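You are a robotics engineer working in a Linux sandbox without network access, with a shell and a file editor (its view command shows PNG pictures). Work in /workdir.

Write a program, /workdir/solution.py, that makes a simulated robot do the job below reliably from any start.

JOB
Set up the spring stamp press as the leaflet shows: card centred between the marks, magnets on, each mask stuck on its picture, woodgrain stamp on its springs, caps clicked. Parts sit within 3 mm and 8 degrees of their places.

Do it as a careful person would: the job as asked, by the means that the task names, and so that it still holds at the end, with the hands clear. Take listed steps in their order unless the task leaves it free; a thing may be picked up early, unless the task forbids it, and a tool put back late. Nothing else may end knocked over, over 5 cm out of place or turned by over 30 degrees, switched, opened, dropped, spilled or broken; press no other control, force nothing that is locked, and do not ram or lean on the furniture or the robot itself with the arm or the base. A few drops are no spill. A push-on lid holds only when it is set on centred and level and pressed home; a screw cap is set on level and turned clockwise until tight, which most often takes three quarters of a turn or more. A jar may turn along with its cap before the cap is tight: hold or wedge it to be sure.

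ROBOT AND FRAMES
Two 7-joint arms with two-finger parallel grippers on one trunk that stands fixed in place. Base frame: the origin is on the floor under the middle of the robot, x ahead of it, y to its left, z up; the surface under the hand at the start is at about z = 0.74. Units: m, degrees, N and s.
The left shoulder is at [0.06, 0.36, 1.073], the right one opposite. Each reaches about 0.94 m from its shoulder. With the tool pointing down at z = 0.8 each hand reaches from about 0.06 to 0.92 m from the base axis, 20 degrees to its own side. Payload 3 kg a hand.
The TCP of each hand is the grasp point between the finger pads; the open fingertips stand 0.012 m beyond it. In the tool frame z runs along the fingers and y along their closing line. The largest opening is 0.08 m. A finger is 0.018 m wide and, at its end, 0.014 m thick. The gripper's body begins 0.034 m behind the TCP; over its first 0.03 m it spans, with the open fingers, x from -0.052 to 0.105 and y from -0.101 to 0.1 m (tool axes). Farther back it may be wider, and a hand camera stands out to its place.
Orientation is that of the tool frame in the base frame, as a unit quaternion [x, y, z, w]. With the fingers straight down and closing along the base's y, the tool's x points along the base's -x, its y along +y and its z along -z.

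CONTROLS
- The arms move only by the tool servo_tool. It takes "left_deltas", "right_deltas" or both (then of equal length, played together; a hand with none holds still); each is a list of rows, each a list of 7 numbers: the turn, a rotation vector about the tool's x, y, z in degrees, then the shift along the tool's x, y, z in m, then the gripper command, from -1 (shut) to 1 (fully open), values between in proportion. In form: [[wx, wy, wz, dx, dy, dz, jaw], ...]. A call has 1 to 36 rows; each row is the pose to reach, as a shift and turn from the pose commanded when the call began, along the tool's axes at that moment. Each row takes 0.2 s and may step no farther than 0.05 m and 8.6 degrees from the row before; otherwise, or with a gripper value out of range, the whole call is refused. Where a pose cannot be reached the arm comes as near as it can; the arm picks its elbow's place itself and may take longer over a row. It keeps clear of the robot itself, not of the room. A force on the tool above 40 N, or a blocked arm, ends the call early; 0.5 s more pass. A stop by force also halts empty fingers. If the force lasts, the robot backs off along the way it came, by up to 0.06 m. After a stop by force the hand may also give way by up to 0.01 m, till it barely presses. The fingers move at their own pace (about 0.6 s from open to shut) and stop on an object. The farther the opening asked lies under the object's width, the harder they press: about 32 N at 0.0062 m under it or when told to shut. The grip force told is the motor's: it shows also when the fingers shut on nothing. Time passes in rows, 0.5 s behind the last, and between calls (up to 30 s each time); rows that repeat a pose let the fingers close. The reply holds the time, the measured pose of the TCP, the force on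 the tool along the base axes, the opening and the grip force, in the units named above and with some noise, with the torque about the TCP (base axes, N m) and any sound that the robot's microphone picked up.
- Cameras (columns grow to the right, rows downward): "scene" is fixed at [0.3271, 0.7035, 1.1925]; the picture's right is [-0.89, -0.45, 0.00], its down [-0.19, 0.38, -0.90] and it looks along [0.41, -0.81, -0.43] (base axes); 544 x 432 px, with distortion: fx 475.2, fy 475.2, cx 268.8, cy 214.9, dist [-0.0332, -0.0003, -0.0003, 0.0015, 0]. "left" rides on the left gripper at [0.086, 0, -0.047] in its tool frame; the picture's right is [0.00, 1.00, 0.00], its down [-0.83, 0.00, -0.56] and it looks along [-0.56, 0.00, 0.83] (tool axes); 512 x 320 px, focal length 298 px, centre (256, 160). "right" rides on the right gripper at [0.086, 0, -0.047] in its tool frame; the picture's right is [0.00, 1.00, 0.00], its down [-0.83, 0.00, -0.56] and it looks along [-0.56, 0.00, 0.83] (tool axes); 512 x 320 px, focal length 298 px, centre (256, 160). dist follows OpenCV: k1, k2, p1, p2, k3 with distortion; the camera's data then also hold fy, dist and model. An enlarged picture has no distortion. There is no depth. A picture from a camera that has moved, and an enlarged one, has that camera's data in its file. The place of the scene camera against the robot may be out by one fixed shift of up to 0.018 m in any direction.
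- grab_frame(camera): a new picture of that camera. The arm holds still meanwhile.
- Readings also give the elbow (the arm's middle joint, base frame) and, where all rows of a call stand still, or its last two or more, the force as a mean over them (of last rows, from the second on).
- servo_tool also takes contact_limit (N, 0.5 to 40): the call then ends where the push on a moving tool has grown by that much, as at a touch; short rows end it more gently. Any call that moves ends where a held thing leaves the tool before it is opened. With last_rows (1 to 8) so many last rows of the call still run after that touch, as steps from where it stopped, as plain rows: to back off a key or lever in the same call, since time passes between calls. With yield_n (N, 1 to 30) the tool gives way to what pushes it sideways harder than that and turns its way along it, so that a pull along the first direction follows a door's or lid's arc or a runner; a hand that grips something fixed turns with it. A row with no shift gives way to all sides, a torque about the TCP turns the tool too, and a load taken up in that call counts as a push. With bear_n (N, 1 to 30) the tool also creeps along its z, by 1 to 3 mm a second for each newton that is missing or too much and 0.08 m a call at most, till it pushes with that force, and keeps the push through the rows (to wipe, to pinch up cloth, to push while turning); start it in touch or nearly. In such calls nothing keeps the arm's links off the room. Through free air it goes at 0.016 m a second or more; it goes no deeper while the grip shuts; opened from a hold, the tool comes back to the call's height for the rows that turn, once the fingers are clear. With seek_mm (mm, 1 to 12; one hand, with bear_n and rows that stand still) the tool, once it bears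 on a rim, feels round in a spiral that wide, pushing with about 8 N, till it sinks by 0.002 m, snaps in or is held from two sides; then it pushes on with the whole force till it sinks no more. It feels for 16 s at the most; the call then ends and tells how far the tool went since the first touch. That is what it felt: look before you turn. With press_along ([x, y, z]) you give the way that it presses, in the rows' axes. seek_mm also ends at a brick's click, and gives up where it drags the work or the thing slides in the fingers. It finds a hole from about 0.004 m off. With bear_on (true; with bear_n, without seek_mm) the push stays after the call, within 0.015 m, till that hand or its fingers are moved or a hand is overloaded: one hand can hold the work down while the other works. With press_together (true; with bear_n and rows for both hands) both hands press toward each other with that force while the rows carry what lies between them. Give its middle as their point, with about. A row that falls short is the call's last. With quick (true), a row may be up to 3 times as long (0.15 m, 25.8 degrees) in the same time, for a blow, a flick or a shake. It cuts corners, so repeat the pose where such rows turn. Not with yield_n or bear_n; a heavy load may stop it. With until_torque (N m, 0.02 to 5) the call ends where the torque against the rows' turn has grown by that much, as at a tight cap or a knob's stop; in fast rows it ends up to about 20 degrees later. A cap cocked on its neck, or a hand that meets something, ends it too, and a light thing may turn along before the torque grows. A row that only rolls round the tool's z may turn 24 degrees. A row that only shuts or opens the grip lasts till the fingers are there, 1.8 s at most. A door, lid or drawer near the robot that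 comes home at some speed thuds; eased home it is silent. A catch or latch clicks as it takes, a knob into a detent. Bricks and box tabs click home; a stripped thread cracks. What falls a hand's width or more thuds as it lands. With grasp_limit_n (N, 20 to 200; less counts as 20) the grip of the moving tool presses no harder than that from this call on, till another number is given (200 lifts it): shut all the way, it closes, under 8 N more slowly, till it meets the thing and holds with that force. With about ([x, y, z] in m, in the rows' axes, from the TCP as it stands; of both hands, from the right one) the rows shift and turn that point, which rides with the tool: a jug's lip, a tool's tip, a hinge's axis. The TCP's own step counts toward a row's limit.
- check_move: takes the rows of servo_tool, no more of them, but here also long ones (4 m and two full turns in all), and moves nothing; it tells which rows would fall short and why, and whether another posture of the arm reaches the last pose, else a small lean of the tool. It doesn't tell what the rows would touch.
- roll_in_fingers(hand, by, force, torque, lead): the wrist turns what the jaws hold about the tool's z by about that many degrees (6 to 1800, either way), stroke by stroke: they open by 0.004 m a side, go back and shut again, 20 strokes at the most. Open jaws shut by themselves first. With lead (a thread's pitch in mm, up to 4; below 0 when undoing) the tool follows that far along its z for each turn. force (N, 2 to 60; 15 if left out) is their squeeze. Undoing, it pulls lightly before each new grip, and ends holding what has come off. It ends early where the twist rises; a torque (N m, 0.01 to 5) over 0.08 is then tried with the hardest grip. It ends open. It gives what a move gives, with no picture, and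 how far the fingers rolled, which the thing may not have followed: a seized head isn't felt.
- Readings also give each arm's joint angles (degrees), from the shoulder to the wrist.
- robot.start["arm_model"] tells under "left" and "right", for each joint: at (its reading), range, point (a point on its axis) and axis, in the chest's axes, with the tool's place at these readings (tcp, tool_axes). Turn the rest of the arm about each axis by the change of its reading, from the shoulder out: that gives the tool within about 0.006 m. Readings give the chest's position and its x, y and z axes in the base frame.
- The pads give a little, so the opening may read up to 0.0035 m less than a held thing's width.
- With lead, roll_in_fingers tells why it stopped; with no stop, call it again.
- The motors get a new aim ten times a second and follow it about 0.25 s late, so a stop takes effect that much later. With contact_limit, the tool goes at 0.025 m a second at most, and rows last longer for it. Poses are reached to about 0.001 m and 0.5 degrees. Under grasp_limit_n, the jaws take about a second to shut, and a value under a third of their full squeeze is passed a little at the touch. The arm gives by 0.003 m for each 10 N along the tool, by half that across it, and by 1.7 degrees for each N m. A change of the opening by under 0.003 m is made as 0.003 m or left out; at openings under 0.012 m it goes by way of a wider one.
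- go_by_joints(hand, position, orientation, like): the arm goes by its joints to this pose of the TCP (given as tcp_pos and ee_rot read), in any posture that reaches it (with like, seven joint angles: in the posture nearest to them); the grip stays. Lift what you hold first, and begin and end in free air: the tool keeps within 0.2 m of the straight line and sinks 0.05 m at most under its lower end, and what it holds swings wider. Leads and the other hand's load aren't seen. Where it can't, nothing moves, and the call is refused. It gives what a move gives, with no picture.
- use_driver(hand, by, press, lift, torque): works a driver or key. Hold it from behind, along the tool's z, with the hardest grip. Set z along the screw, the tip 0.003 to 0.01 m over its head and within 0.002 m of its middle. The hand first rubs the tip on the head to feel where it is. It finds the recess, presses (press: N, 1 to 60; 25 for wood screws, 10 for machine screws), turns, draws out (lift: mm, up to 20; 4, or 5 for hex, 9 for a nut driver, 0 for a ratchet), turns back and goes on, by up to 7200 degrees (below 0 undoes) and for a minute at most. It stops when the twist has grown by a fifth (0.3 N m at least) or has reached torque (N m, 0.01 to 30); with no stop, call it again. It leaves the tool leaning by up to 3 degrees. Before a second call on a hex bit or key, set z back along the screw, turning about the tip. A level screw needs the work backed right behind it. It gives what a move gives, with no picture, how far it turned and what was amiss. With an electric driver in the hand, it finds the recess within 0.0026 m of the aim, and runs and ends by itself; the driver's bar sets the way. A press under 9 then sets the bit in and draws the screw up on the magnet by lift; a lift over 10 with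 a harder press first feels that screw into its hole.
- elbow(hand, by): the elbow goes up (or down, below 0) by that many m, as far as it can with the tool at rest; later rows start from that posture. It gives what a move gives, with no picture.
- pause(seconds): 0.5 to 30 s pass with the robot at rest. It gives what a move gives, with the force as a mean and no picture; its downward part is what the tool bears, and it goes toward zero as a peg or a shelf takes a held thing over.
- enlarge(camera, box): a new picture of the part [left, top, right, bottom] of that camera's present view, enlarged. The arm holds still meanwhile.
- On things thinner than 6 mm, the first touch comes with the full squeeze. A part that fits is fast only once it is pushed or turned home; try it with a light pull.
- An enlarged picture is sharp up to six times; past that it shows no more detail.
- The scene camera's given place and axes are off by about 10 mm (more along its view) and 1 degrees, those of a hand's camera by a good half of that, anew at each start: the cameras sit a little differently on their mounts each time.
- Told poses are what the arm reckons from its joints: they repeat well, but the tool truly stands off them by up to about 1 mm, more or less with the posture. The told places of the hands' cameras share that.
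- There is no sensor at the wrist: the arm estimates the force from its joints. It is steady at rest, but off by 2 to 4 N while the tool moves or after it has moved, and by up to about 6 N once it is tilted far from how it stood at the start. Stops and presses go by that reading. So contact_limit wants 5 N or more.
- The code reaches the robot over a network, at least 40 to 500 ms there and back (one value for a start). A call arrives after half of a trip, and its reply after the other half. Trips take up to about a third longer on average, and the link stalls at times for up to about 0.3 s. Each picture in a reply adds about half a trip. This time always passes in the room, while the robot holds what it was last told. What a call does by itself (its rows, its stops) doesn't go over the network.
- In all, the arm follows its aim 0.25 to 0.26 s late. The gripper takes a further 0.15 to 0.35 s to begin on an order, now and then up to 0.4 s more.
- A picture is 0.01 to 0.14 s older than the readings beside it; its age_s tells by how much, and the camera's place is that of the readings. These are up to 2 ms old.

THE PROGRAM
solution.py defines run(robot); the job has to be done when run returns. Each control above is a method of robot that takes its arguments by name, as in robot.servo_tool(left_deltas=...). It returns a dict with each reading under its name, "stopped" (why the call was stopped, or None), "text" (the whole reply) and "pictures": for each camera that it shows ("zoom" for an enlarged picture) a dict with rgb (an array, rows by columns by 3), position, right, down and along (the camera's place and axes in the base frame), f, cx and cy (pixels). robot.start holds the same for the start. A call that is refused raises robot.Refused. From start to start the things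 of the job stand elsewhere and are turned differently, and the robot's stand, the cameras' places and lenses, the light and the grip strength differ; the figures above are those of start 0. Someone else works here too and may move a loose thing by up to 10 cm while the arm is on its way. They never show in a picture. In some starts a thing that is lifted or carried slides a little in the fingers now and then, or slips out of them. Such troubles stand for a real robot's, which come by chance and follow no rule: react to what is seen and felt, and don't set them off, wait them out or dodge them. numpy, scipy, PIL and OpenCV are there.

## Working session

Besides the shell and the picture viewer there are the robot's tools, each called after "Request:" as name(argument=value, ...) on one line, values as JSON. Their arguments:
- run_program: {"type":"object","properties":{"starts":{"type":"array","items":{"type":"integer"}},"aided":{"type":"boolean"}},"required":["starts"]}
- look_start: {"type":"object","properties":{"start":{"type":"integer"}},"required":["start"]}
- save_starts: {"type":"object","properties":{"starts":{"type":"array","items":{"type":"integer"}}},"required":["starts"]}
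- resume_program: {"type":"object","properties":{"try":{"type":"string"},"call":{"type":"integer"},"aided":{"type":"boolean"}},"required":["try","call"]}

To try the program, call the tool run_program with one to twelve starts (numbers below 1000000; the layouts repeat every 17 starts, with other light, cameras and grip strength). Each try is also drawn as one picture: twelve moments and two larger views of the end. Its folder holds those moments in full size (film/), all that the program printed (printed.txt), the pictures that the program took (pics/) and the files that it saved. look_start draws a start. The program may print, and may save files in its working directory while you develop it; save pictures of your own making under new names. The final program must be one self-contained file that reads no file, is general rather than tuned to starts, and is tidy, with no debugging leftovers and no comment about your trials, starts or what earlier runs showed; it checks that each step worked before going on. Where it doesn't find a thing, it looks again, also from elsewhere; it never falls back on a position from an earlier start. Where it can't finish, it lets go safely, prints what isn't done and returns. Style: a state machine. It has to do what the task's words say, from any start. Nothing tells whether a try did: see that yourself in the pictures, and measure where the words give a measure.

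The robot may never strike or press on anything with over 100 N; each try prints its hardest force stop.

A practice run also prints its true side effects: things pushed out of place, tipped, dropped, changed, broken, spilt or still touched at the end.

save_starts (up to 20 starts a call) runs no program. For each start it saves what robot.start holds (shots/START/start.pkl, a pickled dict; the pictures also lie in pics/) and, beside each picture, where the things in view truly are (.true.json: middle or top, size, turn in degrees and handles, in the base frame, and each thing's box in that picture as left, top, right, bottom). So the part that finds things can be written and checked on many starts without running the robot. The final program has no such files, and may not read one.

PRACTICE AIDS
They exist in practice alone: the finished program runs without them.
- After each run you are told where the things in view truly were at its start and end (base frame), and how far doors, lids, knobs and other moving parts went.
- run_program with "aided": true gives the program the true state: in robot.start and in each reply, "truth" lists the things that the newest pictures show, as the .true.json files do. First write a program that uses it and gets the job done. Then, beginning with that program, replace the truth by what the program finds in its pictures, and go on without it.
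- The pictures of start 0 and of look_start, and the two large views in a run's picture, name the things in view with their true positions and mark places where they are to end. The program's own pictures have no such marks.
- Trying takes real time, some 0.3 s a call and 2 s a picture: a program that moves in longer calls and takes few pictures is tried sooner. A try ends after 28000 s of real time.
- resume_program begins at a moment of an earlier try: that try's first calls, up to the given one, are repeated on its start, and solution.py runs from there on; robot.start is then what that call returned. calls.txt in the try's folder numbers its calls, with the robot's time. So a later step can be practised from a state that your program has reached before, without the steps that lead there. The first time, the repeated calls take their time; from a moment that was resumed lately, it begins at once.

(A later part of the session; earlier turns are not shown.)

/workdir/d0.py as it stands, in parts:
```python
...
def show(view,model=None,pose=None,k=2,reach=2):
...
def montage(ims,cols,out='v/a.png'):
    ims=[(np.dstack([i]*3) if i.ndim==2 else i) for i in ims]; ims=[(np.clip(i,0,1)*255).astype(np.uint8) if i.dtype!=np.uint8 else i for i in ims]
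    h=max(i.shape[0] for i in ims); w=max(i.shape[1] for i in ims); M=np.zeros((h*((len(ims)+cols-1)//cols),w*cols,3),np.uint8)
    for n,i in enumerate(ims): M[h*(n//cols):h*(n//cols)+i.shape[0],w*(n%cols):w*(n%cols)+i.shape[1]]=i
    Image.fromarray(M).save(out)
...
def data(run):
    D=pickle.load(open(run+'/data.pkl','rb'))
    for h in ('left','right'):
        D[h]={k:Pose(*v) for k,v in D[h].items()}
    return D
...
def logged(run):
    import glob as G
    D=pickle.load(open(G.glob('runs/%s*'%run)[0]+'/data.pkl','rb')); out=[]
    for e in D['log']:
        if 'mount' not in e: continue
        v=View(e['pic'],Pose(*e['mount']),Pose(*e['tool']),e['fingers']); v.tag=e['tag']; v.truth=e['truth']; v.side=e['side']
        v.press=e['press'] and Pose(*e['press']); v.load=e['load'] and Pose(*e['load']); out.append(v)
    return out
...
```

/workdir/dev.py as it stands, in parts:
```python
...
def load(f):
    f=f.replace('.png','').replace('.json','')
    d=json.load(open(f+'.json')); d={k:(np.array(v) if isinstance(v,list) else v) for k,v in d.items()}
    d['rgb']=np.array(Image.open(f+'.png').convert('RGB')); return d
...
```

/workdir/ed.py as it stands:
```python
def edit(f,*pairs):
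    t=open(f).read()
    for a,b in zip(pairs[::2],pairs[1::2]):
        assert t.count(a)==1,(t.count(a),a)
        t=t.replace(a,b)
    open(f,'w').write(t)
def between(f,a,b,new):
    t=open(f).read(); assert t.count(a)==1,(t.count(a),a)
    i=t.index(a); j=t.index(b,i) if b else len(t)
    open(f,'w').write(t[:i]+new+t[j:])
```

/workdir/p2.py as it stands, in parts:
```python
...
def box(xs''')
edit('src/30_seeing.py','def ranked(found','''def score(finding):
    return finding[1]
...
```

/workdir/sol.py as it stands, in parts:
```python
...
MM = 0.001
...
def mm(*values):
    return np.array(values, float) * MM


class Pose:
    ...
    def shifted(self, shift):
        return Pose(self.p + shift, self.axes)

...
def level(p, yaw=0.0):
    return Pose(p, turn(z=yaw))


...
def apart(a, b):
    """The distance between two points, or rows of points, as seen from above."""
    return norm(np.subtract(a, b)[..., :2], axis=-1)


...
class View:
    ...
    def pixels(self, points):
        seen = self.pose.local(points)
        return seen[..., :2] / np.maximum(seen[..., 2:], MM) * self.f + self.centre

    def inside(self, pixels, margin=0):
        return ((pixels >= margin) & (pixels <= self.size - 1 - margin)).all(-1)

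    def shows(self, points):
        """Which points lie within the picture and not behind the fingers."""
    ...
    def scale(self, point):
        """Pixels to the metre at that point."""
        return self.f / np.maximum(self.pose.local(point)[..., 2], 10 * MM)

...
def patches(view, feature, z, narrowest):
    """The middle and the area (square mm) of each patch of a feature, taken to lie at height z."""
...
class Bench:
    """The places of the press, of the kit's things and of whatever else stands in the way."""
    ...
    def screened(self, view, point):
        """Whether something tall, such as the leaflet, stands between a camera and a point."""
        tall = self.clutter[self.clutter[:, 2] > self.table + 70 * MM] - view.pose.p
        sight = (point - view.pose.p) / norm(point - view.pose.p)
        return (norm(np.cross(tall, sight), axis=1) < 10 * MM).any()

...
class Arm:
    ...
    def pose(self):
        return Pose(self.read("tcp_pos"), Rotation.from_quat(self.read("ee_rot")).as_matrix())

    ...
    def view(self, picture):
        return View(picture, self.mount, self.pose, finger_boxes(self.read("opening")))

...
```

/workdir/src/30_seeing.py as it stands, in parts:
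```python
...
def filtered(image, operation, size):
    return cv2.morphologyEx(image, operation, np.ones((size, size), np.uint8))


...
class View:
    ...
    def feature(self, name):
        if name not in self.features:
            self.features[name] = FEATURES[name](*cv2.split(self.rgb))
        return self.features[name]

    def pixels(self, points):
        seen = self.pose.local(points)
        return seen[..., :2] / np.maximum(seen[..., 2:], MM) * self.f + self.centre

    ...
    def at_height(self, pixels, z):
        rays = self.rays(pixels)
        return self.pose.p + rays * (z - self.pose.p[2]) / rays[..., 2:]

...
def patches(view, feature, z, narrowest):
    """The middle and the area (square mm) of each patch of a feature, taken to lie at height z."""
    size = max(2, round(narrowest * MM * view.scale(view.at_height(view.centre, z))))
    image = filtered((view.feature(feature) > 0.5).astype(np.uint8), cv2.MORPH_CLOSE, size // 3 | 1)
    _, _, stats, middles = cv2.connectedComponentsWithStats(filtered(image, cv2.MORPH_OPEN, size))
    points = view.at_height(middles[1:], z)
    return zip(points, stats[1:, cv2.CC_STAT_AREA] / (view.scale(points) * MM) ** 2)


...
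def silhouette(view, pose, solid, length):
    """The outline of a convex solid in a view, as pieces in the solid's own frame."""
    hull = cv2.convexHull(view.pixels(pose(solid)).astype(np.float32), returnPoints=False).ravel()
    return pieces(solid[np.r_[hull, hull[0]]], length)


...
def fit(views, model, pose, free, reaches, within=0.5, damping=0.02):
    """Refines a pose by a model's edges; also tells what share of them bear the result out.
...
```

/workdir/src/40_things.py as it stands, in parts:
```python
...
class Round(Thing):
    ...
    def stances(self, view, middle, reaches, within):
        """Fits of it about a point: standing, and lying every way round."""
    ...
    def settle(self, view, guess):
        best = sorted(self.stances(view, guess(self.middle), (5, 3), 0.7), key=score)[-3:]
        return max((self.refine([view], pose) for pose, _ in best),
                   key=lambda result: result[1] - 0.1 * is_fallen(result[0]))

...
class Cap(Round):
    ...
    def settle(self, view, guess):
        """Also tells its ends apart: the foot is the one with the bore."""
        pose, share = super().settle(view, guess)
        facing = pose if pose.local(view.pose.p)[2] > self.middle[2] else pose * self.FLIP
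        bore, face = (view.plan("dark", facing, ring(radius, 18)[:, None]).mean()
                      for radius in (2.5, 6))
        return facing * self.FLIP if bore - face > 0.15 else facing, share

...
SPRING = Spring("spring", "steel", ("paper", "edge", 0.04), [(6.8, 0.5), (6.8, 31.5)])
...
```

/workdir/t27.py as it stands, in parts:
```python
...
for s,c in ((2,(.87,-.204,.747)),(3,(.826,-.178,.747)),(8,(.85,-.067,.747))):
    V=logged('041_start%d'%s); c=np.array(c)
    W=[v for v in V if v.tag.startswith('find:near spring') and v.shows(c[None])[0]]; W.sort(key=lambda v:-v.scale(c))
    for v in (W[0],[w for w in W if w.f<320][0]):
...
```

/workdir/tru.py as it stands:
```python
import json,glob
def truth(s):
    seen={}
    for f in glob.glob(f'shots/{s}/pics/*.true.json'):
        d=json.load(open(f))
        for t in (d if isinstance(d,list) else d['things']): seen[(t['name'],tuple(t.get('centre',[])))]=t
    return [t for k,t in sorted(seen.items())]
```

View /workdir/v/a.png

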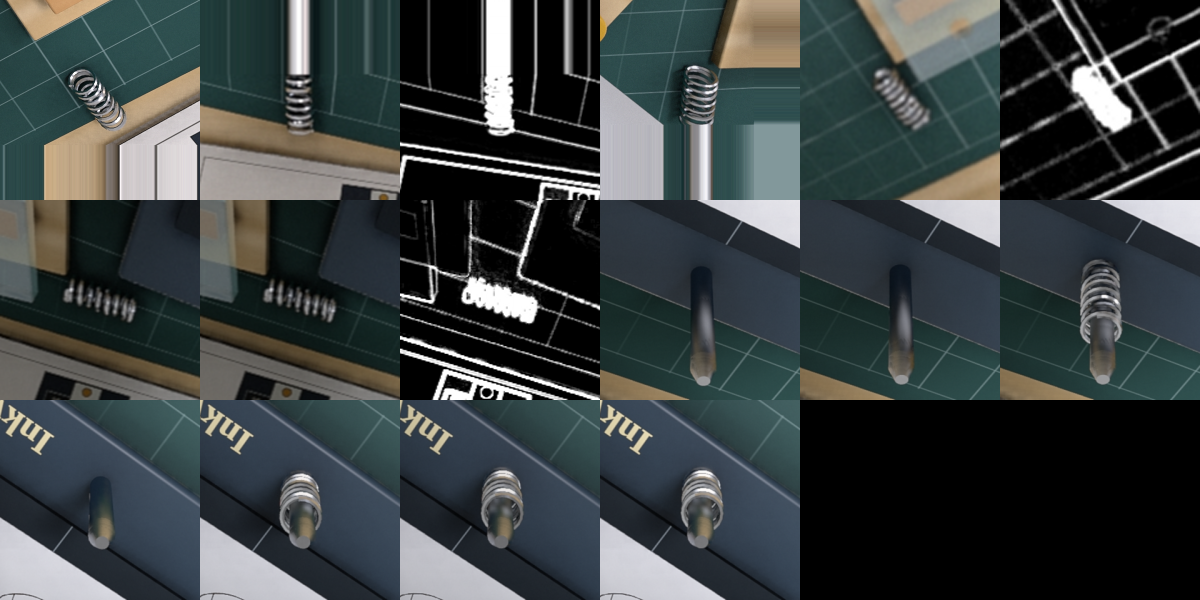

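```bash
cd /workdir; cat > t28.py <<'P'
from d0 import *
ims=[]
for s,c in ((2,(.87,-.204,.747)),(3,(.826,-.178,.747)),(8,(.85,-.067,.747))):
    V=logged('041_start%d'%s); c=np.array(c); b=Bench(); b.clutter=pickle.load(open('runs/041_start%d/data.pkl'%s,'rb'))['clutter']
    W=[v for v in V if v.tag.startswith('find:near spring') and v.inside(v.pixels(c),15) and v.shows(c[None])[0]]
    seen=[]
    for v in W:
        if any(norm(v.pose.p-q)<.01 for q in seen) and v.f<320: continue
        seen.append(v.pose.p)
        if len(seen)>5: break
        P=[(p,a) for p,a in patches(v,'steel',.764,.9*6.8) if apart(p,c)<.03]
        o=''
        if P: r=max(SPRING.stances(v,P[0][0],(5,3,2),1),key=score); r2=SPRING.settle(v,r[0]); o='t%.0f %.2f settle t%.0f %.2f z%.0f'%(r[0].tilt,r[1],r2[0].tilt,r2[1],r2[0](SPRING.middle)[2]*1e3)
        print(s,int(v.scale(c)),[round(a/428,2) for p,a in P],o,b.screened(v,c))
P
python3 t28.py
```

```text
2 1101 [np.float64(0.87)] t0 0.55 settle t90 0.57 z750 False
2 1142 [np.float64(0.88)] t90 0.55 settle t90 0.53 z763 False
2 1640 [np.float64(0.81)] t90 0.71 settle t90 0.77 z778 False
2 1010 [np.float64(1.1)] t90 0.43 settle t90 0.52 z758 False
2 1127 [np.float64(0.98)] t90 0.52 settle t90 0.42 z758 False
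3 1139 [np.float64(1.02)] t0 0.45 settle t90 0.60 z752 False
3 4252 [np.float64(0.96)] t90 0.63 settle t90 0.71 z714 False
3 1056 [np.float64(1.07)] t90 0.35 settle t90 0.53 z749 False
3 1143 [np.float64(1.06)] t90 0.48 settle t90 0.50 z750 False
3 1176 [np.float64(1.02)] t90 0.48 settle t90 0.53 z752 False
8 1034 [np.float64(1.14)] t90 0.35 settle t90 0.60 z727 False
8 1246 [np.float64(0.82)] t0 0.33 settle t90 0.35 z738 False
8 1128 [np.float64(1.02)] t90 0.48 settle t90 0.50 z759 False
8 1567 [np.float64(0.87)] t90 0.33 settle t90 0.50 z754 False
8 1144 [np.float64(0.74)] t90 0.40 settle t0 0.25 z773 False
```

```bash
cd /workdir; cat > p5.py <<'P'
from ed import *
edit('src/30_seeing.py','''    def pixels(self, points):''','''    def blobs(self, name, point, narrowest):
        """Makes a feature solid and drops what is narrower (mm) at that point; names the result."""
        size = max(3, round(narrowest * MM * self.scale(point))) | 1
        if (name, size) not in self.features:
            image = (self.feature(name) > 0.5).astype(np.float32)
            image = filtered(image, cv2.MORPH_CLOSE, size // 3 | 1)
            self.features[name, size] = filtered(image, cv2.MORPH_OPEN, size)
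        return name, size

    def pixels(self, points):''')
between('src/30_seeing.py','    size = max(2, round(narrowest * MM * view','    points = view.at_height(middles','''    image = view.feature(view.blobs(feature, view.at_height(view.centre, z), narrowest))
    _, _, stats, middles = cv2.connectedComponentsWithStats(image.astype(np.uint8))
''')
P
python3 p5.py; ./build; cat > t29.py <<'P'
from d0 import *
import collections
def coil(view,pose): return [(silhouette(view,pose,SPRING.solid,4*MM),view.blobs('steel',pose.p,5),'edge',.3)]
R=collections.defaultdict(list); ims=[]
for run in sorted(glob.glob('runs/039*')+glob.glob('runs/041*')):
    for v in logged(run[5:]):
        if v.f<400 or 'spring' not in v.tag: continue
        T=[np.array(t['centre']) for t in v.truth if 'coil' in t['name'] and t.get('tilt',0)<10 and v.inside(v.pixels(np.array(t['centre'])),90)]
        if not T: continue
        p=level(T[0]-SPRING.middle); k=v.tag[:4]
        for n,m in (('paper',SPRING.model),('coil',coil)):
            q,s=fit([v],m,p.shifted(mm(2,-2,0)),'xy',(5,3,2),1.0); R[k,n].append([apart(q.p,p.p)*1e3,s])
        if s<.7 and len(ims)<8: ims+=[cv2.resize(show(v,coil,q,1)[:,96:416],(150,150)),cv2.resize(v.feature(v.blobs('steel',p.p,5))[:,96:416],(150,150))]
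for k,r in sorted(R.items()): r=np.array(r); print(k,len(r),'err',np.percentile(r[:,0],[50,90,100]).round(1),'share',np.percentile(r[:,1],[0,10,50]).round(2))
if ims: montage(ims,8)
P
python3 t29.py
```

```text
('chec', 'coil') 14 err [0.8 1.3 1.4] share [0.45 0.5  0.6 ]
('chec', 'paper') 14 err [0.7 2.2 2.8] share [0.75 0.8  0.85]
('find', 'coil') 20 err [0.8 1.4 6.9] share [0.32 0.49 0.65]
('find', 'paper') 20 err [0.8 1.8 3.7] share [0.68 0.79 0.88]
('pick', 'coil') 18 err [1.5 4.2 6.4] share [0.15 0.35 0.55]
('pick', 'paper') 18 err [1.2 2.1 3.2] share [0.62 0.73 0.94]
```

View /workdir/v/a.png

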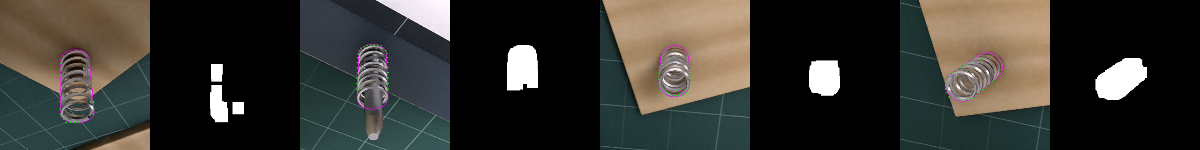

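```bash
cd /workdir && wc -l src/*.py
```

```text
   23 src/10_head.py
  102 src/20_geometry.py
  264 src/30_seeing.py
  316 src/40_things.py
   62 src/50_calibration.py
   88 src/55_bench.py
  304 src/60_arm.py
  430 src/70_steps.py
  306 src/80_job.py
 1895 total
```

```bash
cd /workdir && cat src/10_head.py src/20_geometry.py src/30_seeing.py
```

```text
"""Sets up the spring stamp press as its leaflet shows.

Lengths are in metres and angles in degrees; the shapes of things are written in millimetres.
The frame of the press lies in the middle of its platen, x to the right, y to the far post.
"""
import contextlib
import itertools

import cv2
import numpy as np
from numpy.linalg import norm
from scipy import ndimage
from scipy.optimize import least_squares
from scipy.sparse.csgraph import connected_components
from scipy.spatial import cKDTree
from scipy.spatial.transform import Rotation

MM = 0.001
UP = np.array([0.0, 0.0, 1.0])


class Trouble(Exception):
    """A step did not work."""
# ---------------------------------------------------------------- geometry

def turn(x=0.0, y=0.0, z=0.0):
    return Rotation.from_rotvec([x, y, z], degrees=True).as_matrix()


def turn_of(matrix):
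    return Rotation.from_matrix(matrix).as_rotvec(degrees=True)


def wrap(angle):
    return (angle + 180.0) % 360.0 - 180.0


def heading(vector):
    return np.degrees(np.arctan2(vector[1], vector[0]))


def mm(*values):
    return np.array(values, float) * MM


class Pose:
    """A frame. Calling it carries points from that frame into its parent frame."""

    def __init__(self, p=(0.0, 0.0, 0.0), axes=None):
        self.p = np.array(p, float)
        self.axes = np.eye(3) if axes is None else axes

    def __call__(self, points):
        return np.asarray(points) @ self.axes.T + self.p

    def __mul__(self, other):
        return Pose(self(other.p), self.axes @ other.axes)

    def local(self, points):
        return (np.asarray(points) - self.p) @ self.axes

    def inverse(self):
        return Pose(-self.p @ self.axes, self.axes.T)

    def shifted(self, shift):
        return Pose(self.p + shift, self.axes)

    def nudged(self, step):
        """Shifted along (mm) and turned about (degrees) its own axes."""
        return self * Pose(np.asarray(step[:3]) * MM, turn(*step[3:]))

    @property
    def yaw(self):
        return heading(self.axes[:, 0])

    @property
    def tilt(self):
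        return np.degrees(np.arccos(np.clip(self.axes[2, 2], -1, 1)))


def level(p, yaw=0.0):
    return Pose(p, turn(z=yaw))


def is_fallen(pose):
    return pose.tilt > 45


def box(xs, ys, zs):
    return mm(*itertools.product(xs, ys, zs))


def ring(radius, z, centre=(0.0, 0.0), count=24):
    angle = np.linspace(0, 2 * np.pi, count + 1)
    return np.c_[centre[0] + radius * np.cos(angle), centre[1] + radius * np.sin(angle),
                 np.full(count + 1, z)] * MM


def lathe(*profile):
    """The corners of a round solid, from the (radius, height) pairs of its profile."""
    return np.concatenate([ring(radius, z)[:-1] for radius, z in profile])


def pieces(chain, length):
    """Cuts a chain of points into short straight pieces, each a pair of points."""
    cut = [np.linspace(a, b, max(1, round(norm(b - a) / length)) + 1)
           for a, b in zip(chain[:-1], chain[1:])]
    return np.concatenate([np.stack([points[:-1], points[1:]], 1) for points in cut])


def rectangle(half_x, half_y, z=0.0, centre=(0.0, 0.0)):
    """Its corners as a closed chain, clockwise from above."""
    signs = np.array([(1, 1), (1, -1), (-1, -1), (-1, 1), (1, 1)])
    return np.c_[centre + signs * (half_x, half_y), np.full(5, z)] * MM


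def wall(chain, height):
    """Points all over the upright wall, so many millimetres high, below a chain."""
    rim = pieces(chain, 4 * MM)[:, 0]
    return np.concatenate([rim - UP * depth * MM for depth in np.arange(0, height, 4)])


def apart(a, b):
    """The distance between two points, or rows of points, as seen from above."""
    return norm(np.subtract(a, b)[..., :2], axis=-1)
# ---------------------------------------------------------------- pictures

def ramp(value, low, high):
    return np.clip((value - low) / (high - low), 0, 1)


def filtered(image, operation, size):
    return cv2.morphologyEx(image, operation, np.ones((size, size), np.uint8))


def low(r, g, b):
    return np.minimum(np.minimum(r, g), b)


def high(r, g, b):
    return np.maximum(np.maximum(r, g), b)


def grey(*rgb):
    return ramp((low(*rgb) + 0.05) / (high(*rgb) + 0.05), 0.67, 0.85)


def steel(*rgb):
    rough = filtered(np.log(low(*rgb) + 0.1), cv2.MORPH_GRADIENT, 3)
    return grey(*rgb) * ramp(rough, 0.05, 0.3)


FEATURES = {
    "white": low,
    "steel": steel,
    "black": lambda r, g, b: grey(r, g, b) * ramp(-high(r, g, b), -0.47, -0.37),
    "dark": lambda r, g, b: -np.log(high(r, g, b) + 0.05),
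    "paper": lambda r, g, b: 2 * low(r, g, b) - high(r, g, b),
    "pale": lambda r, g, b: (np.minimum(r, b) + 0.02) / (high(r, g, b) + 0.02),
    "lines": lambda r, g, b: ramp(filtered(np.minimum(r, b), cv2.MORPH_TOPHAT, 7), 0.02, 0.2),
    "gold": lambda r, g, b: np.minimum(r, 1.3 * g) - b,
    "ochre": lambda r, g, b: (np.minimum(r, 1.3 * g) - b) / (r + 0.1),
    "yellow": lambda r, g, b: ramp((np.minimum(r, 1.3 * g) - b) / (r + 0.1), 0.4, 0.55),
    "red": lambda r, g, b: (r - g - abs(g - b)) / (r + 0.15),
    "scarlet": lambda r, g, b: ramp((r - g - abs(g - b)) / (r + 0.15), 0.2, 0.45),
    "blue": lambda r, g, b: b - 0.75 * r,
    "azure": lambda r, g, b: ramp((b - r) / (b + 0.05), 0.12, 0.22),
    "sky": lambda r, g, b: ramp(np.minimum(b - r, 3 * (b - g)), 0.06, 0.14) * ramp(g, 0.3, 0.44),
}


def sample(image, pixels):
    grid = pixels.reshape(len(pixels), -1, 2).astype(np.float32)
    values = cv2.remap(image, grid[..., 0], grid[..., 1], cv2.INTER_LINEAR)
    return values.reshape(pixels.shape[:-1] + image.shape[2:])


class View:
    """A picture of a hand camera, with the camera's place corrected by its mount."""

    def __init__(self, picture, mount, tool=Pose(), fingers=()):
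        self.tool, self.fingers = tool, fingers
        axes = np.c_[picture["right"], picture["down"], picture["along"]]
        self.told = Pose(picture["position"], Rotation.from_matrix(axes).as_matrix())
        self.pose = self.told * mount
        self.f = picture["f"]
        self.centre = np.array([picture["cx"], picture["cy"]]) - 0.5
        self.rgb = np.asarray(picture["rgb"], np.float32) / 255
        self.size = np.array(self.rgb.shape[1::-1])
        self.features = {"colour": self.rgb}

    def feature(self, name):
        if name not in self.features:
            self.features[name] = FEATURES[name](*cv2.split(self.rgb))
        return self.features[name]

    def blobs(self, name, point, narrowest):
        """Makes a feature solid and drops what is narrower (mm) at that point; names the result."""
        size = max(3, round(narrowest * MM * self.scale(point))) | 1
        if (name, size) not in self.features:
            image = (self.feature(name) > 0.5).astype(np.float32)
            image = filtered(image, cv2.MORPH_CLOSE, size // 3 | 1)
            self.features[name, size] = filtered(image, cv2.MORPH_OPEN, size)
        return name, size

    def pixels(self, points):
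        seen = self.pose.local(points)
        return seen[..., :2] / np.maximum(seen[..., 2:], MM) * self.f + self.centre

    def inside(self, pixels, margin=0):
        return ((pixels >= margin) & (pixels <= self.size - 1 - margin)).all(-1)

    def shows(self, points):
        """Which points lie within the picture and not behind the fingers."""
        shown = self.inside(self.pixels(points), 3)
        eye = self.tool.local(self.pose.p)
        rays = self.tool.local(points) - eye + 1e-9
        for corners in self.fingers:
            first, last = np.sort([(corner - eye) / rays for corner in corners], axis=0)
            shown &= first.max(-1) > np.minimum(last.min(-1), 1)
        return shown

    def rays(self, pixels):
        flat = (np.asarray(pixels, float) - self.centre) / self.f
        return np.concatenate([flat, np.ones_like(flat[..., :1])], -1) @ self.pose.axes.T

    def at_height(self, pixels, z):
        rays = self.rays(pixels)
        return self.pose.p + rays * (z - self.pose.p[2]) / rays[..., 2:]

    def scale(self, point):
        """Pixels to the metre at that point."""
        return self.f / np.maximum(self.pose.local(point)[..., 2], 10 * MM)

    def plan(self, feature, frame, grid):
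        """A feature as it would look from above, on a grid of points of that frame."""
        return sample(self.feature(feature), self.pixels(frame(grid)))


def square(half, step):
    """A grid of points round the origin: x grows with the column and y with the row."""
    ticks = np.arange(-round(half / step), round(half / step) + 1) * step
    x, y = np.meshgrid(ticks, ticks)
    return np.dstack([x, y, np.zeros_like(x)])


def drawn(chains, half, step, filled=True):
    """Outlines drawn on the grid that square() gives."""
    middle = round(half / step)
    canvas = np.zeros((2 * middle + 1,) * 2, np.uint8)
    for chain in chains:
        corners = [np.round((chain[:, :2] / step + middle) * 16).astype(np.int32)]
        if filled:
            cv2.fillPoly(canvas, corners, 255, cv2.LINE_8, 4)
        else:
            cv2.polylines(canvas, corners, False, 255, 1, cv2.LINE_AA, 4)
    return canvas.astype(np.float32) / 255


def contrast(shape, around):
    """A filter that answers with a shape's mean value less that of the band around it."""
    band = ndimage.maximum_filter(shape, 2 * around + 1) * (1 - shape)
    return shape / shape.sum() - band / band.sum()


def spinning(kernel):
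    """A function that gives the kernel turned to any yaw."""
    middle = (len(kernel) // 2,) * 2
    return lambda yaw: cv2.warpAffine(kernel, cv2.getRotationMatrix2D(middle, -float(yaw), 1),
                                      kernel.shape)


def patches(view, feature, z, narrowest):
    """The middle and the area (square mm) of each patch of a feature, taken to lie at height z."""
    image = view.feature(view.blobs(feature, view.at_height(view.centre, z), narrowest))
    _, _, stats, middles = cv2.connectedComponentsWithStats(image.astype(np.uint8))
    points = view.at_height(middles[1:], z)
    return zip(points, stats[1:, cv2.CC_STAT_AREA] / (view.scale(points) * MM) ** 2)


def scan(view, frame, half, step, yaws, **filters):
    """For each yaw, the pose near a frame in which the filters answer most; the best come first.

    Each filter is named after a feature and is a function that gives the kernel for a yaw.
    """
    grid = square(half, step)
    plans = {name: view.plan(name, frame, grid) for name in filters}
    found = []
    for yaw in yaws:
        answer = sum(cv2.filter2D(plans[name], -1, filters[name](yaw)) for name in filters)
        peak = np.unravel_index(answer.argmax(), answer.shape)
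        found.append((frame * level(grid[peak], yaw), answer[peak]))
    return ranked(found, -np.inf)


def score(finding):
    return finding[1]


def ranked(found, least):
    """Of (pose, score) pairs, the poses that score more than `least`, the best first."""
    return [pose for pose, worth in sorted(found, key=score, reverse=True) if worth > least]


def silhouette(view, pose, solid, length):
    """The outline of a convex solid in a view, as pieces in the solid's own frame."""
    hull = cv2.convexHull(view.pixels(pose(solid)).astype(np.float32), returnPoints=False).ravel()
    return pieces(solid[np.r_[hull, hull[0]]], length)


class Trace:
    """Where a view shows pieces of a thing's outline, sought to both sides of their places.

    An "edge" has more of the feature inside than outside, a "line" is a thin stripe of it
    and a "change" is a step of either sign.
    """

    def __init__(self, view, pose, reach, outline, feature, kind="edge", least=0.06):
        outline = outline[view.shows(pose(outline)).all(1)]
        self.view, self.sought = view, len(outline)
        self.points, self.normals, self.found = np.zeros((0, 3)), np.zeros((0, 2)), np.zeros((0, 2))
        self.scale = view.scale(pose(outline.mean((0, 1))) if len(outline) else pose.p)
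        if not len(outline):
            return
        ends = view.pixels(pose(outline))
        along = ends[:, 1] - ends[:, 0]
        normals = along[:, ::-1] * (1, -1) / (norm(along, axis=1, keepdims=True) + 1e-9)
        width = 2 * max(0.9, self.scale * (0.4 if kind == "line" else 0.15) * MM)
        span, pad = int(2 * max(reach * self.scale, 2)), int(3 * width)
        offsets = np.arange(-span - pad, span + pad + 1) / 2
        feet = ends[:, :1] + along[:, None] * np.linspace(0.1, 0.9, 5)[:, None]
        grid = feet[:, :, None] + normals[:, None, None] * offsets[:, None]
        profile = sample(view.feature(feature), np.clip(grid, 0, view.size - 1)).mean(1)
        order = 2 if kind == "line" else 1
        answer = -ndimage.gaussian_filter1d(profile, width, 1, order) * 2.5 * width ** order
        if kind == "change":
            answer = norm(answer.reshape(len(ends), len(offsets), -1), axis=2)
        answer, offsets = answer[:, pad:-pad], offsets[pad:-pad]
        k = (answer * (1 - 0.5 * (2 * offsets / span) ** 2))[:, 1:-1].argmax(1) + 1
        rows = np.arange(len(k))
        for _ in range(3):
            k = np.clip(k + np.sign(answer[rows, k + 1] - answer[rows, k - 1]).astype(int)
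                        * (np.maximum(answer[rows, k + 1], answer[rows, k - 1]) > answer[rows, k]),
                        1, len(offsets) - 2)
        before, peak, after = (answer[rows, k + side] for side in (-1, 0, 1))
        keep = (peak > least) & (peak >= np.maximum(before, after))
        shift = offsets[k] + (after - before) / (4 * (2 * peak - before - after) + 1e-9)
        self.points, self.normals = outline.mean(1)[keep], normals[keep]
        self.found = (ends.mean(1) + normals * shift[:, None])[keep]

    def misses(self, pose):
        """How far (mm) the outline in that pose lies from what was found."""
        off = self.view.pixels(pose(self.points)) - self.found
        return (off * self.normals).sum(1) / self.scale / MM


def misses(traces, pose):
    return np.concatenate([[], *(trace.misses(pose) for trace in traces)])


def traced(views, model, pose, reach):
    return [Trace(view, pose, reach * MM, *part) for view in views for part in model(view, pose)]


def share_near(traces, pose, within):
    near = sum((abs(t.misses(pose)) < max(within, 0.7 / t.scale / MM)).sum() for t in traces)
    return near / max(sum(trace.sought for trace in traces), 8)


def support(view, model, pose, within=0.7):
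    """The share of a model's edges that a view shows within so many mm of their places."""
    return share_near(traced([view], model, pose, 2 * within), pose, within)


def fit(views, model, pose, free, reaches, within=0.5, damping=0.02):
    """Refines a pose by a model's edges; also tells what share of them bear the result out.

    `free` names what may change: x, y, z for shifts and X, Y, Z for turns, in the thing's axes.
    """
    chosen = np.eye(6)[["xyzXYZ".index(name) for name in free]]
    for reach in reaches:
        traces = traced(views, model, pose, reach)
        if len(misses(traces, pose)) < 2 * len(free):
            return pose, 0.0
        step = least_squares(lambda v: np.r_[misses(traces, pose.nudged(v @ chosen)), damping * v],
                             np.zeros(len(free)), loss="cauchy", f_scale=max(0.3, reach / 4),
                             xtol=1e-3, max_nfev=25).x
        pose = pose.nudged(step @ chosen)
    return pose, share_near(traces, pose, within)
```

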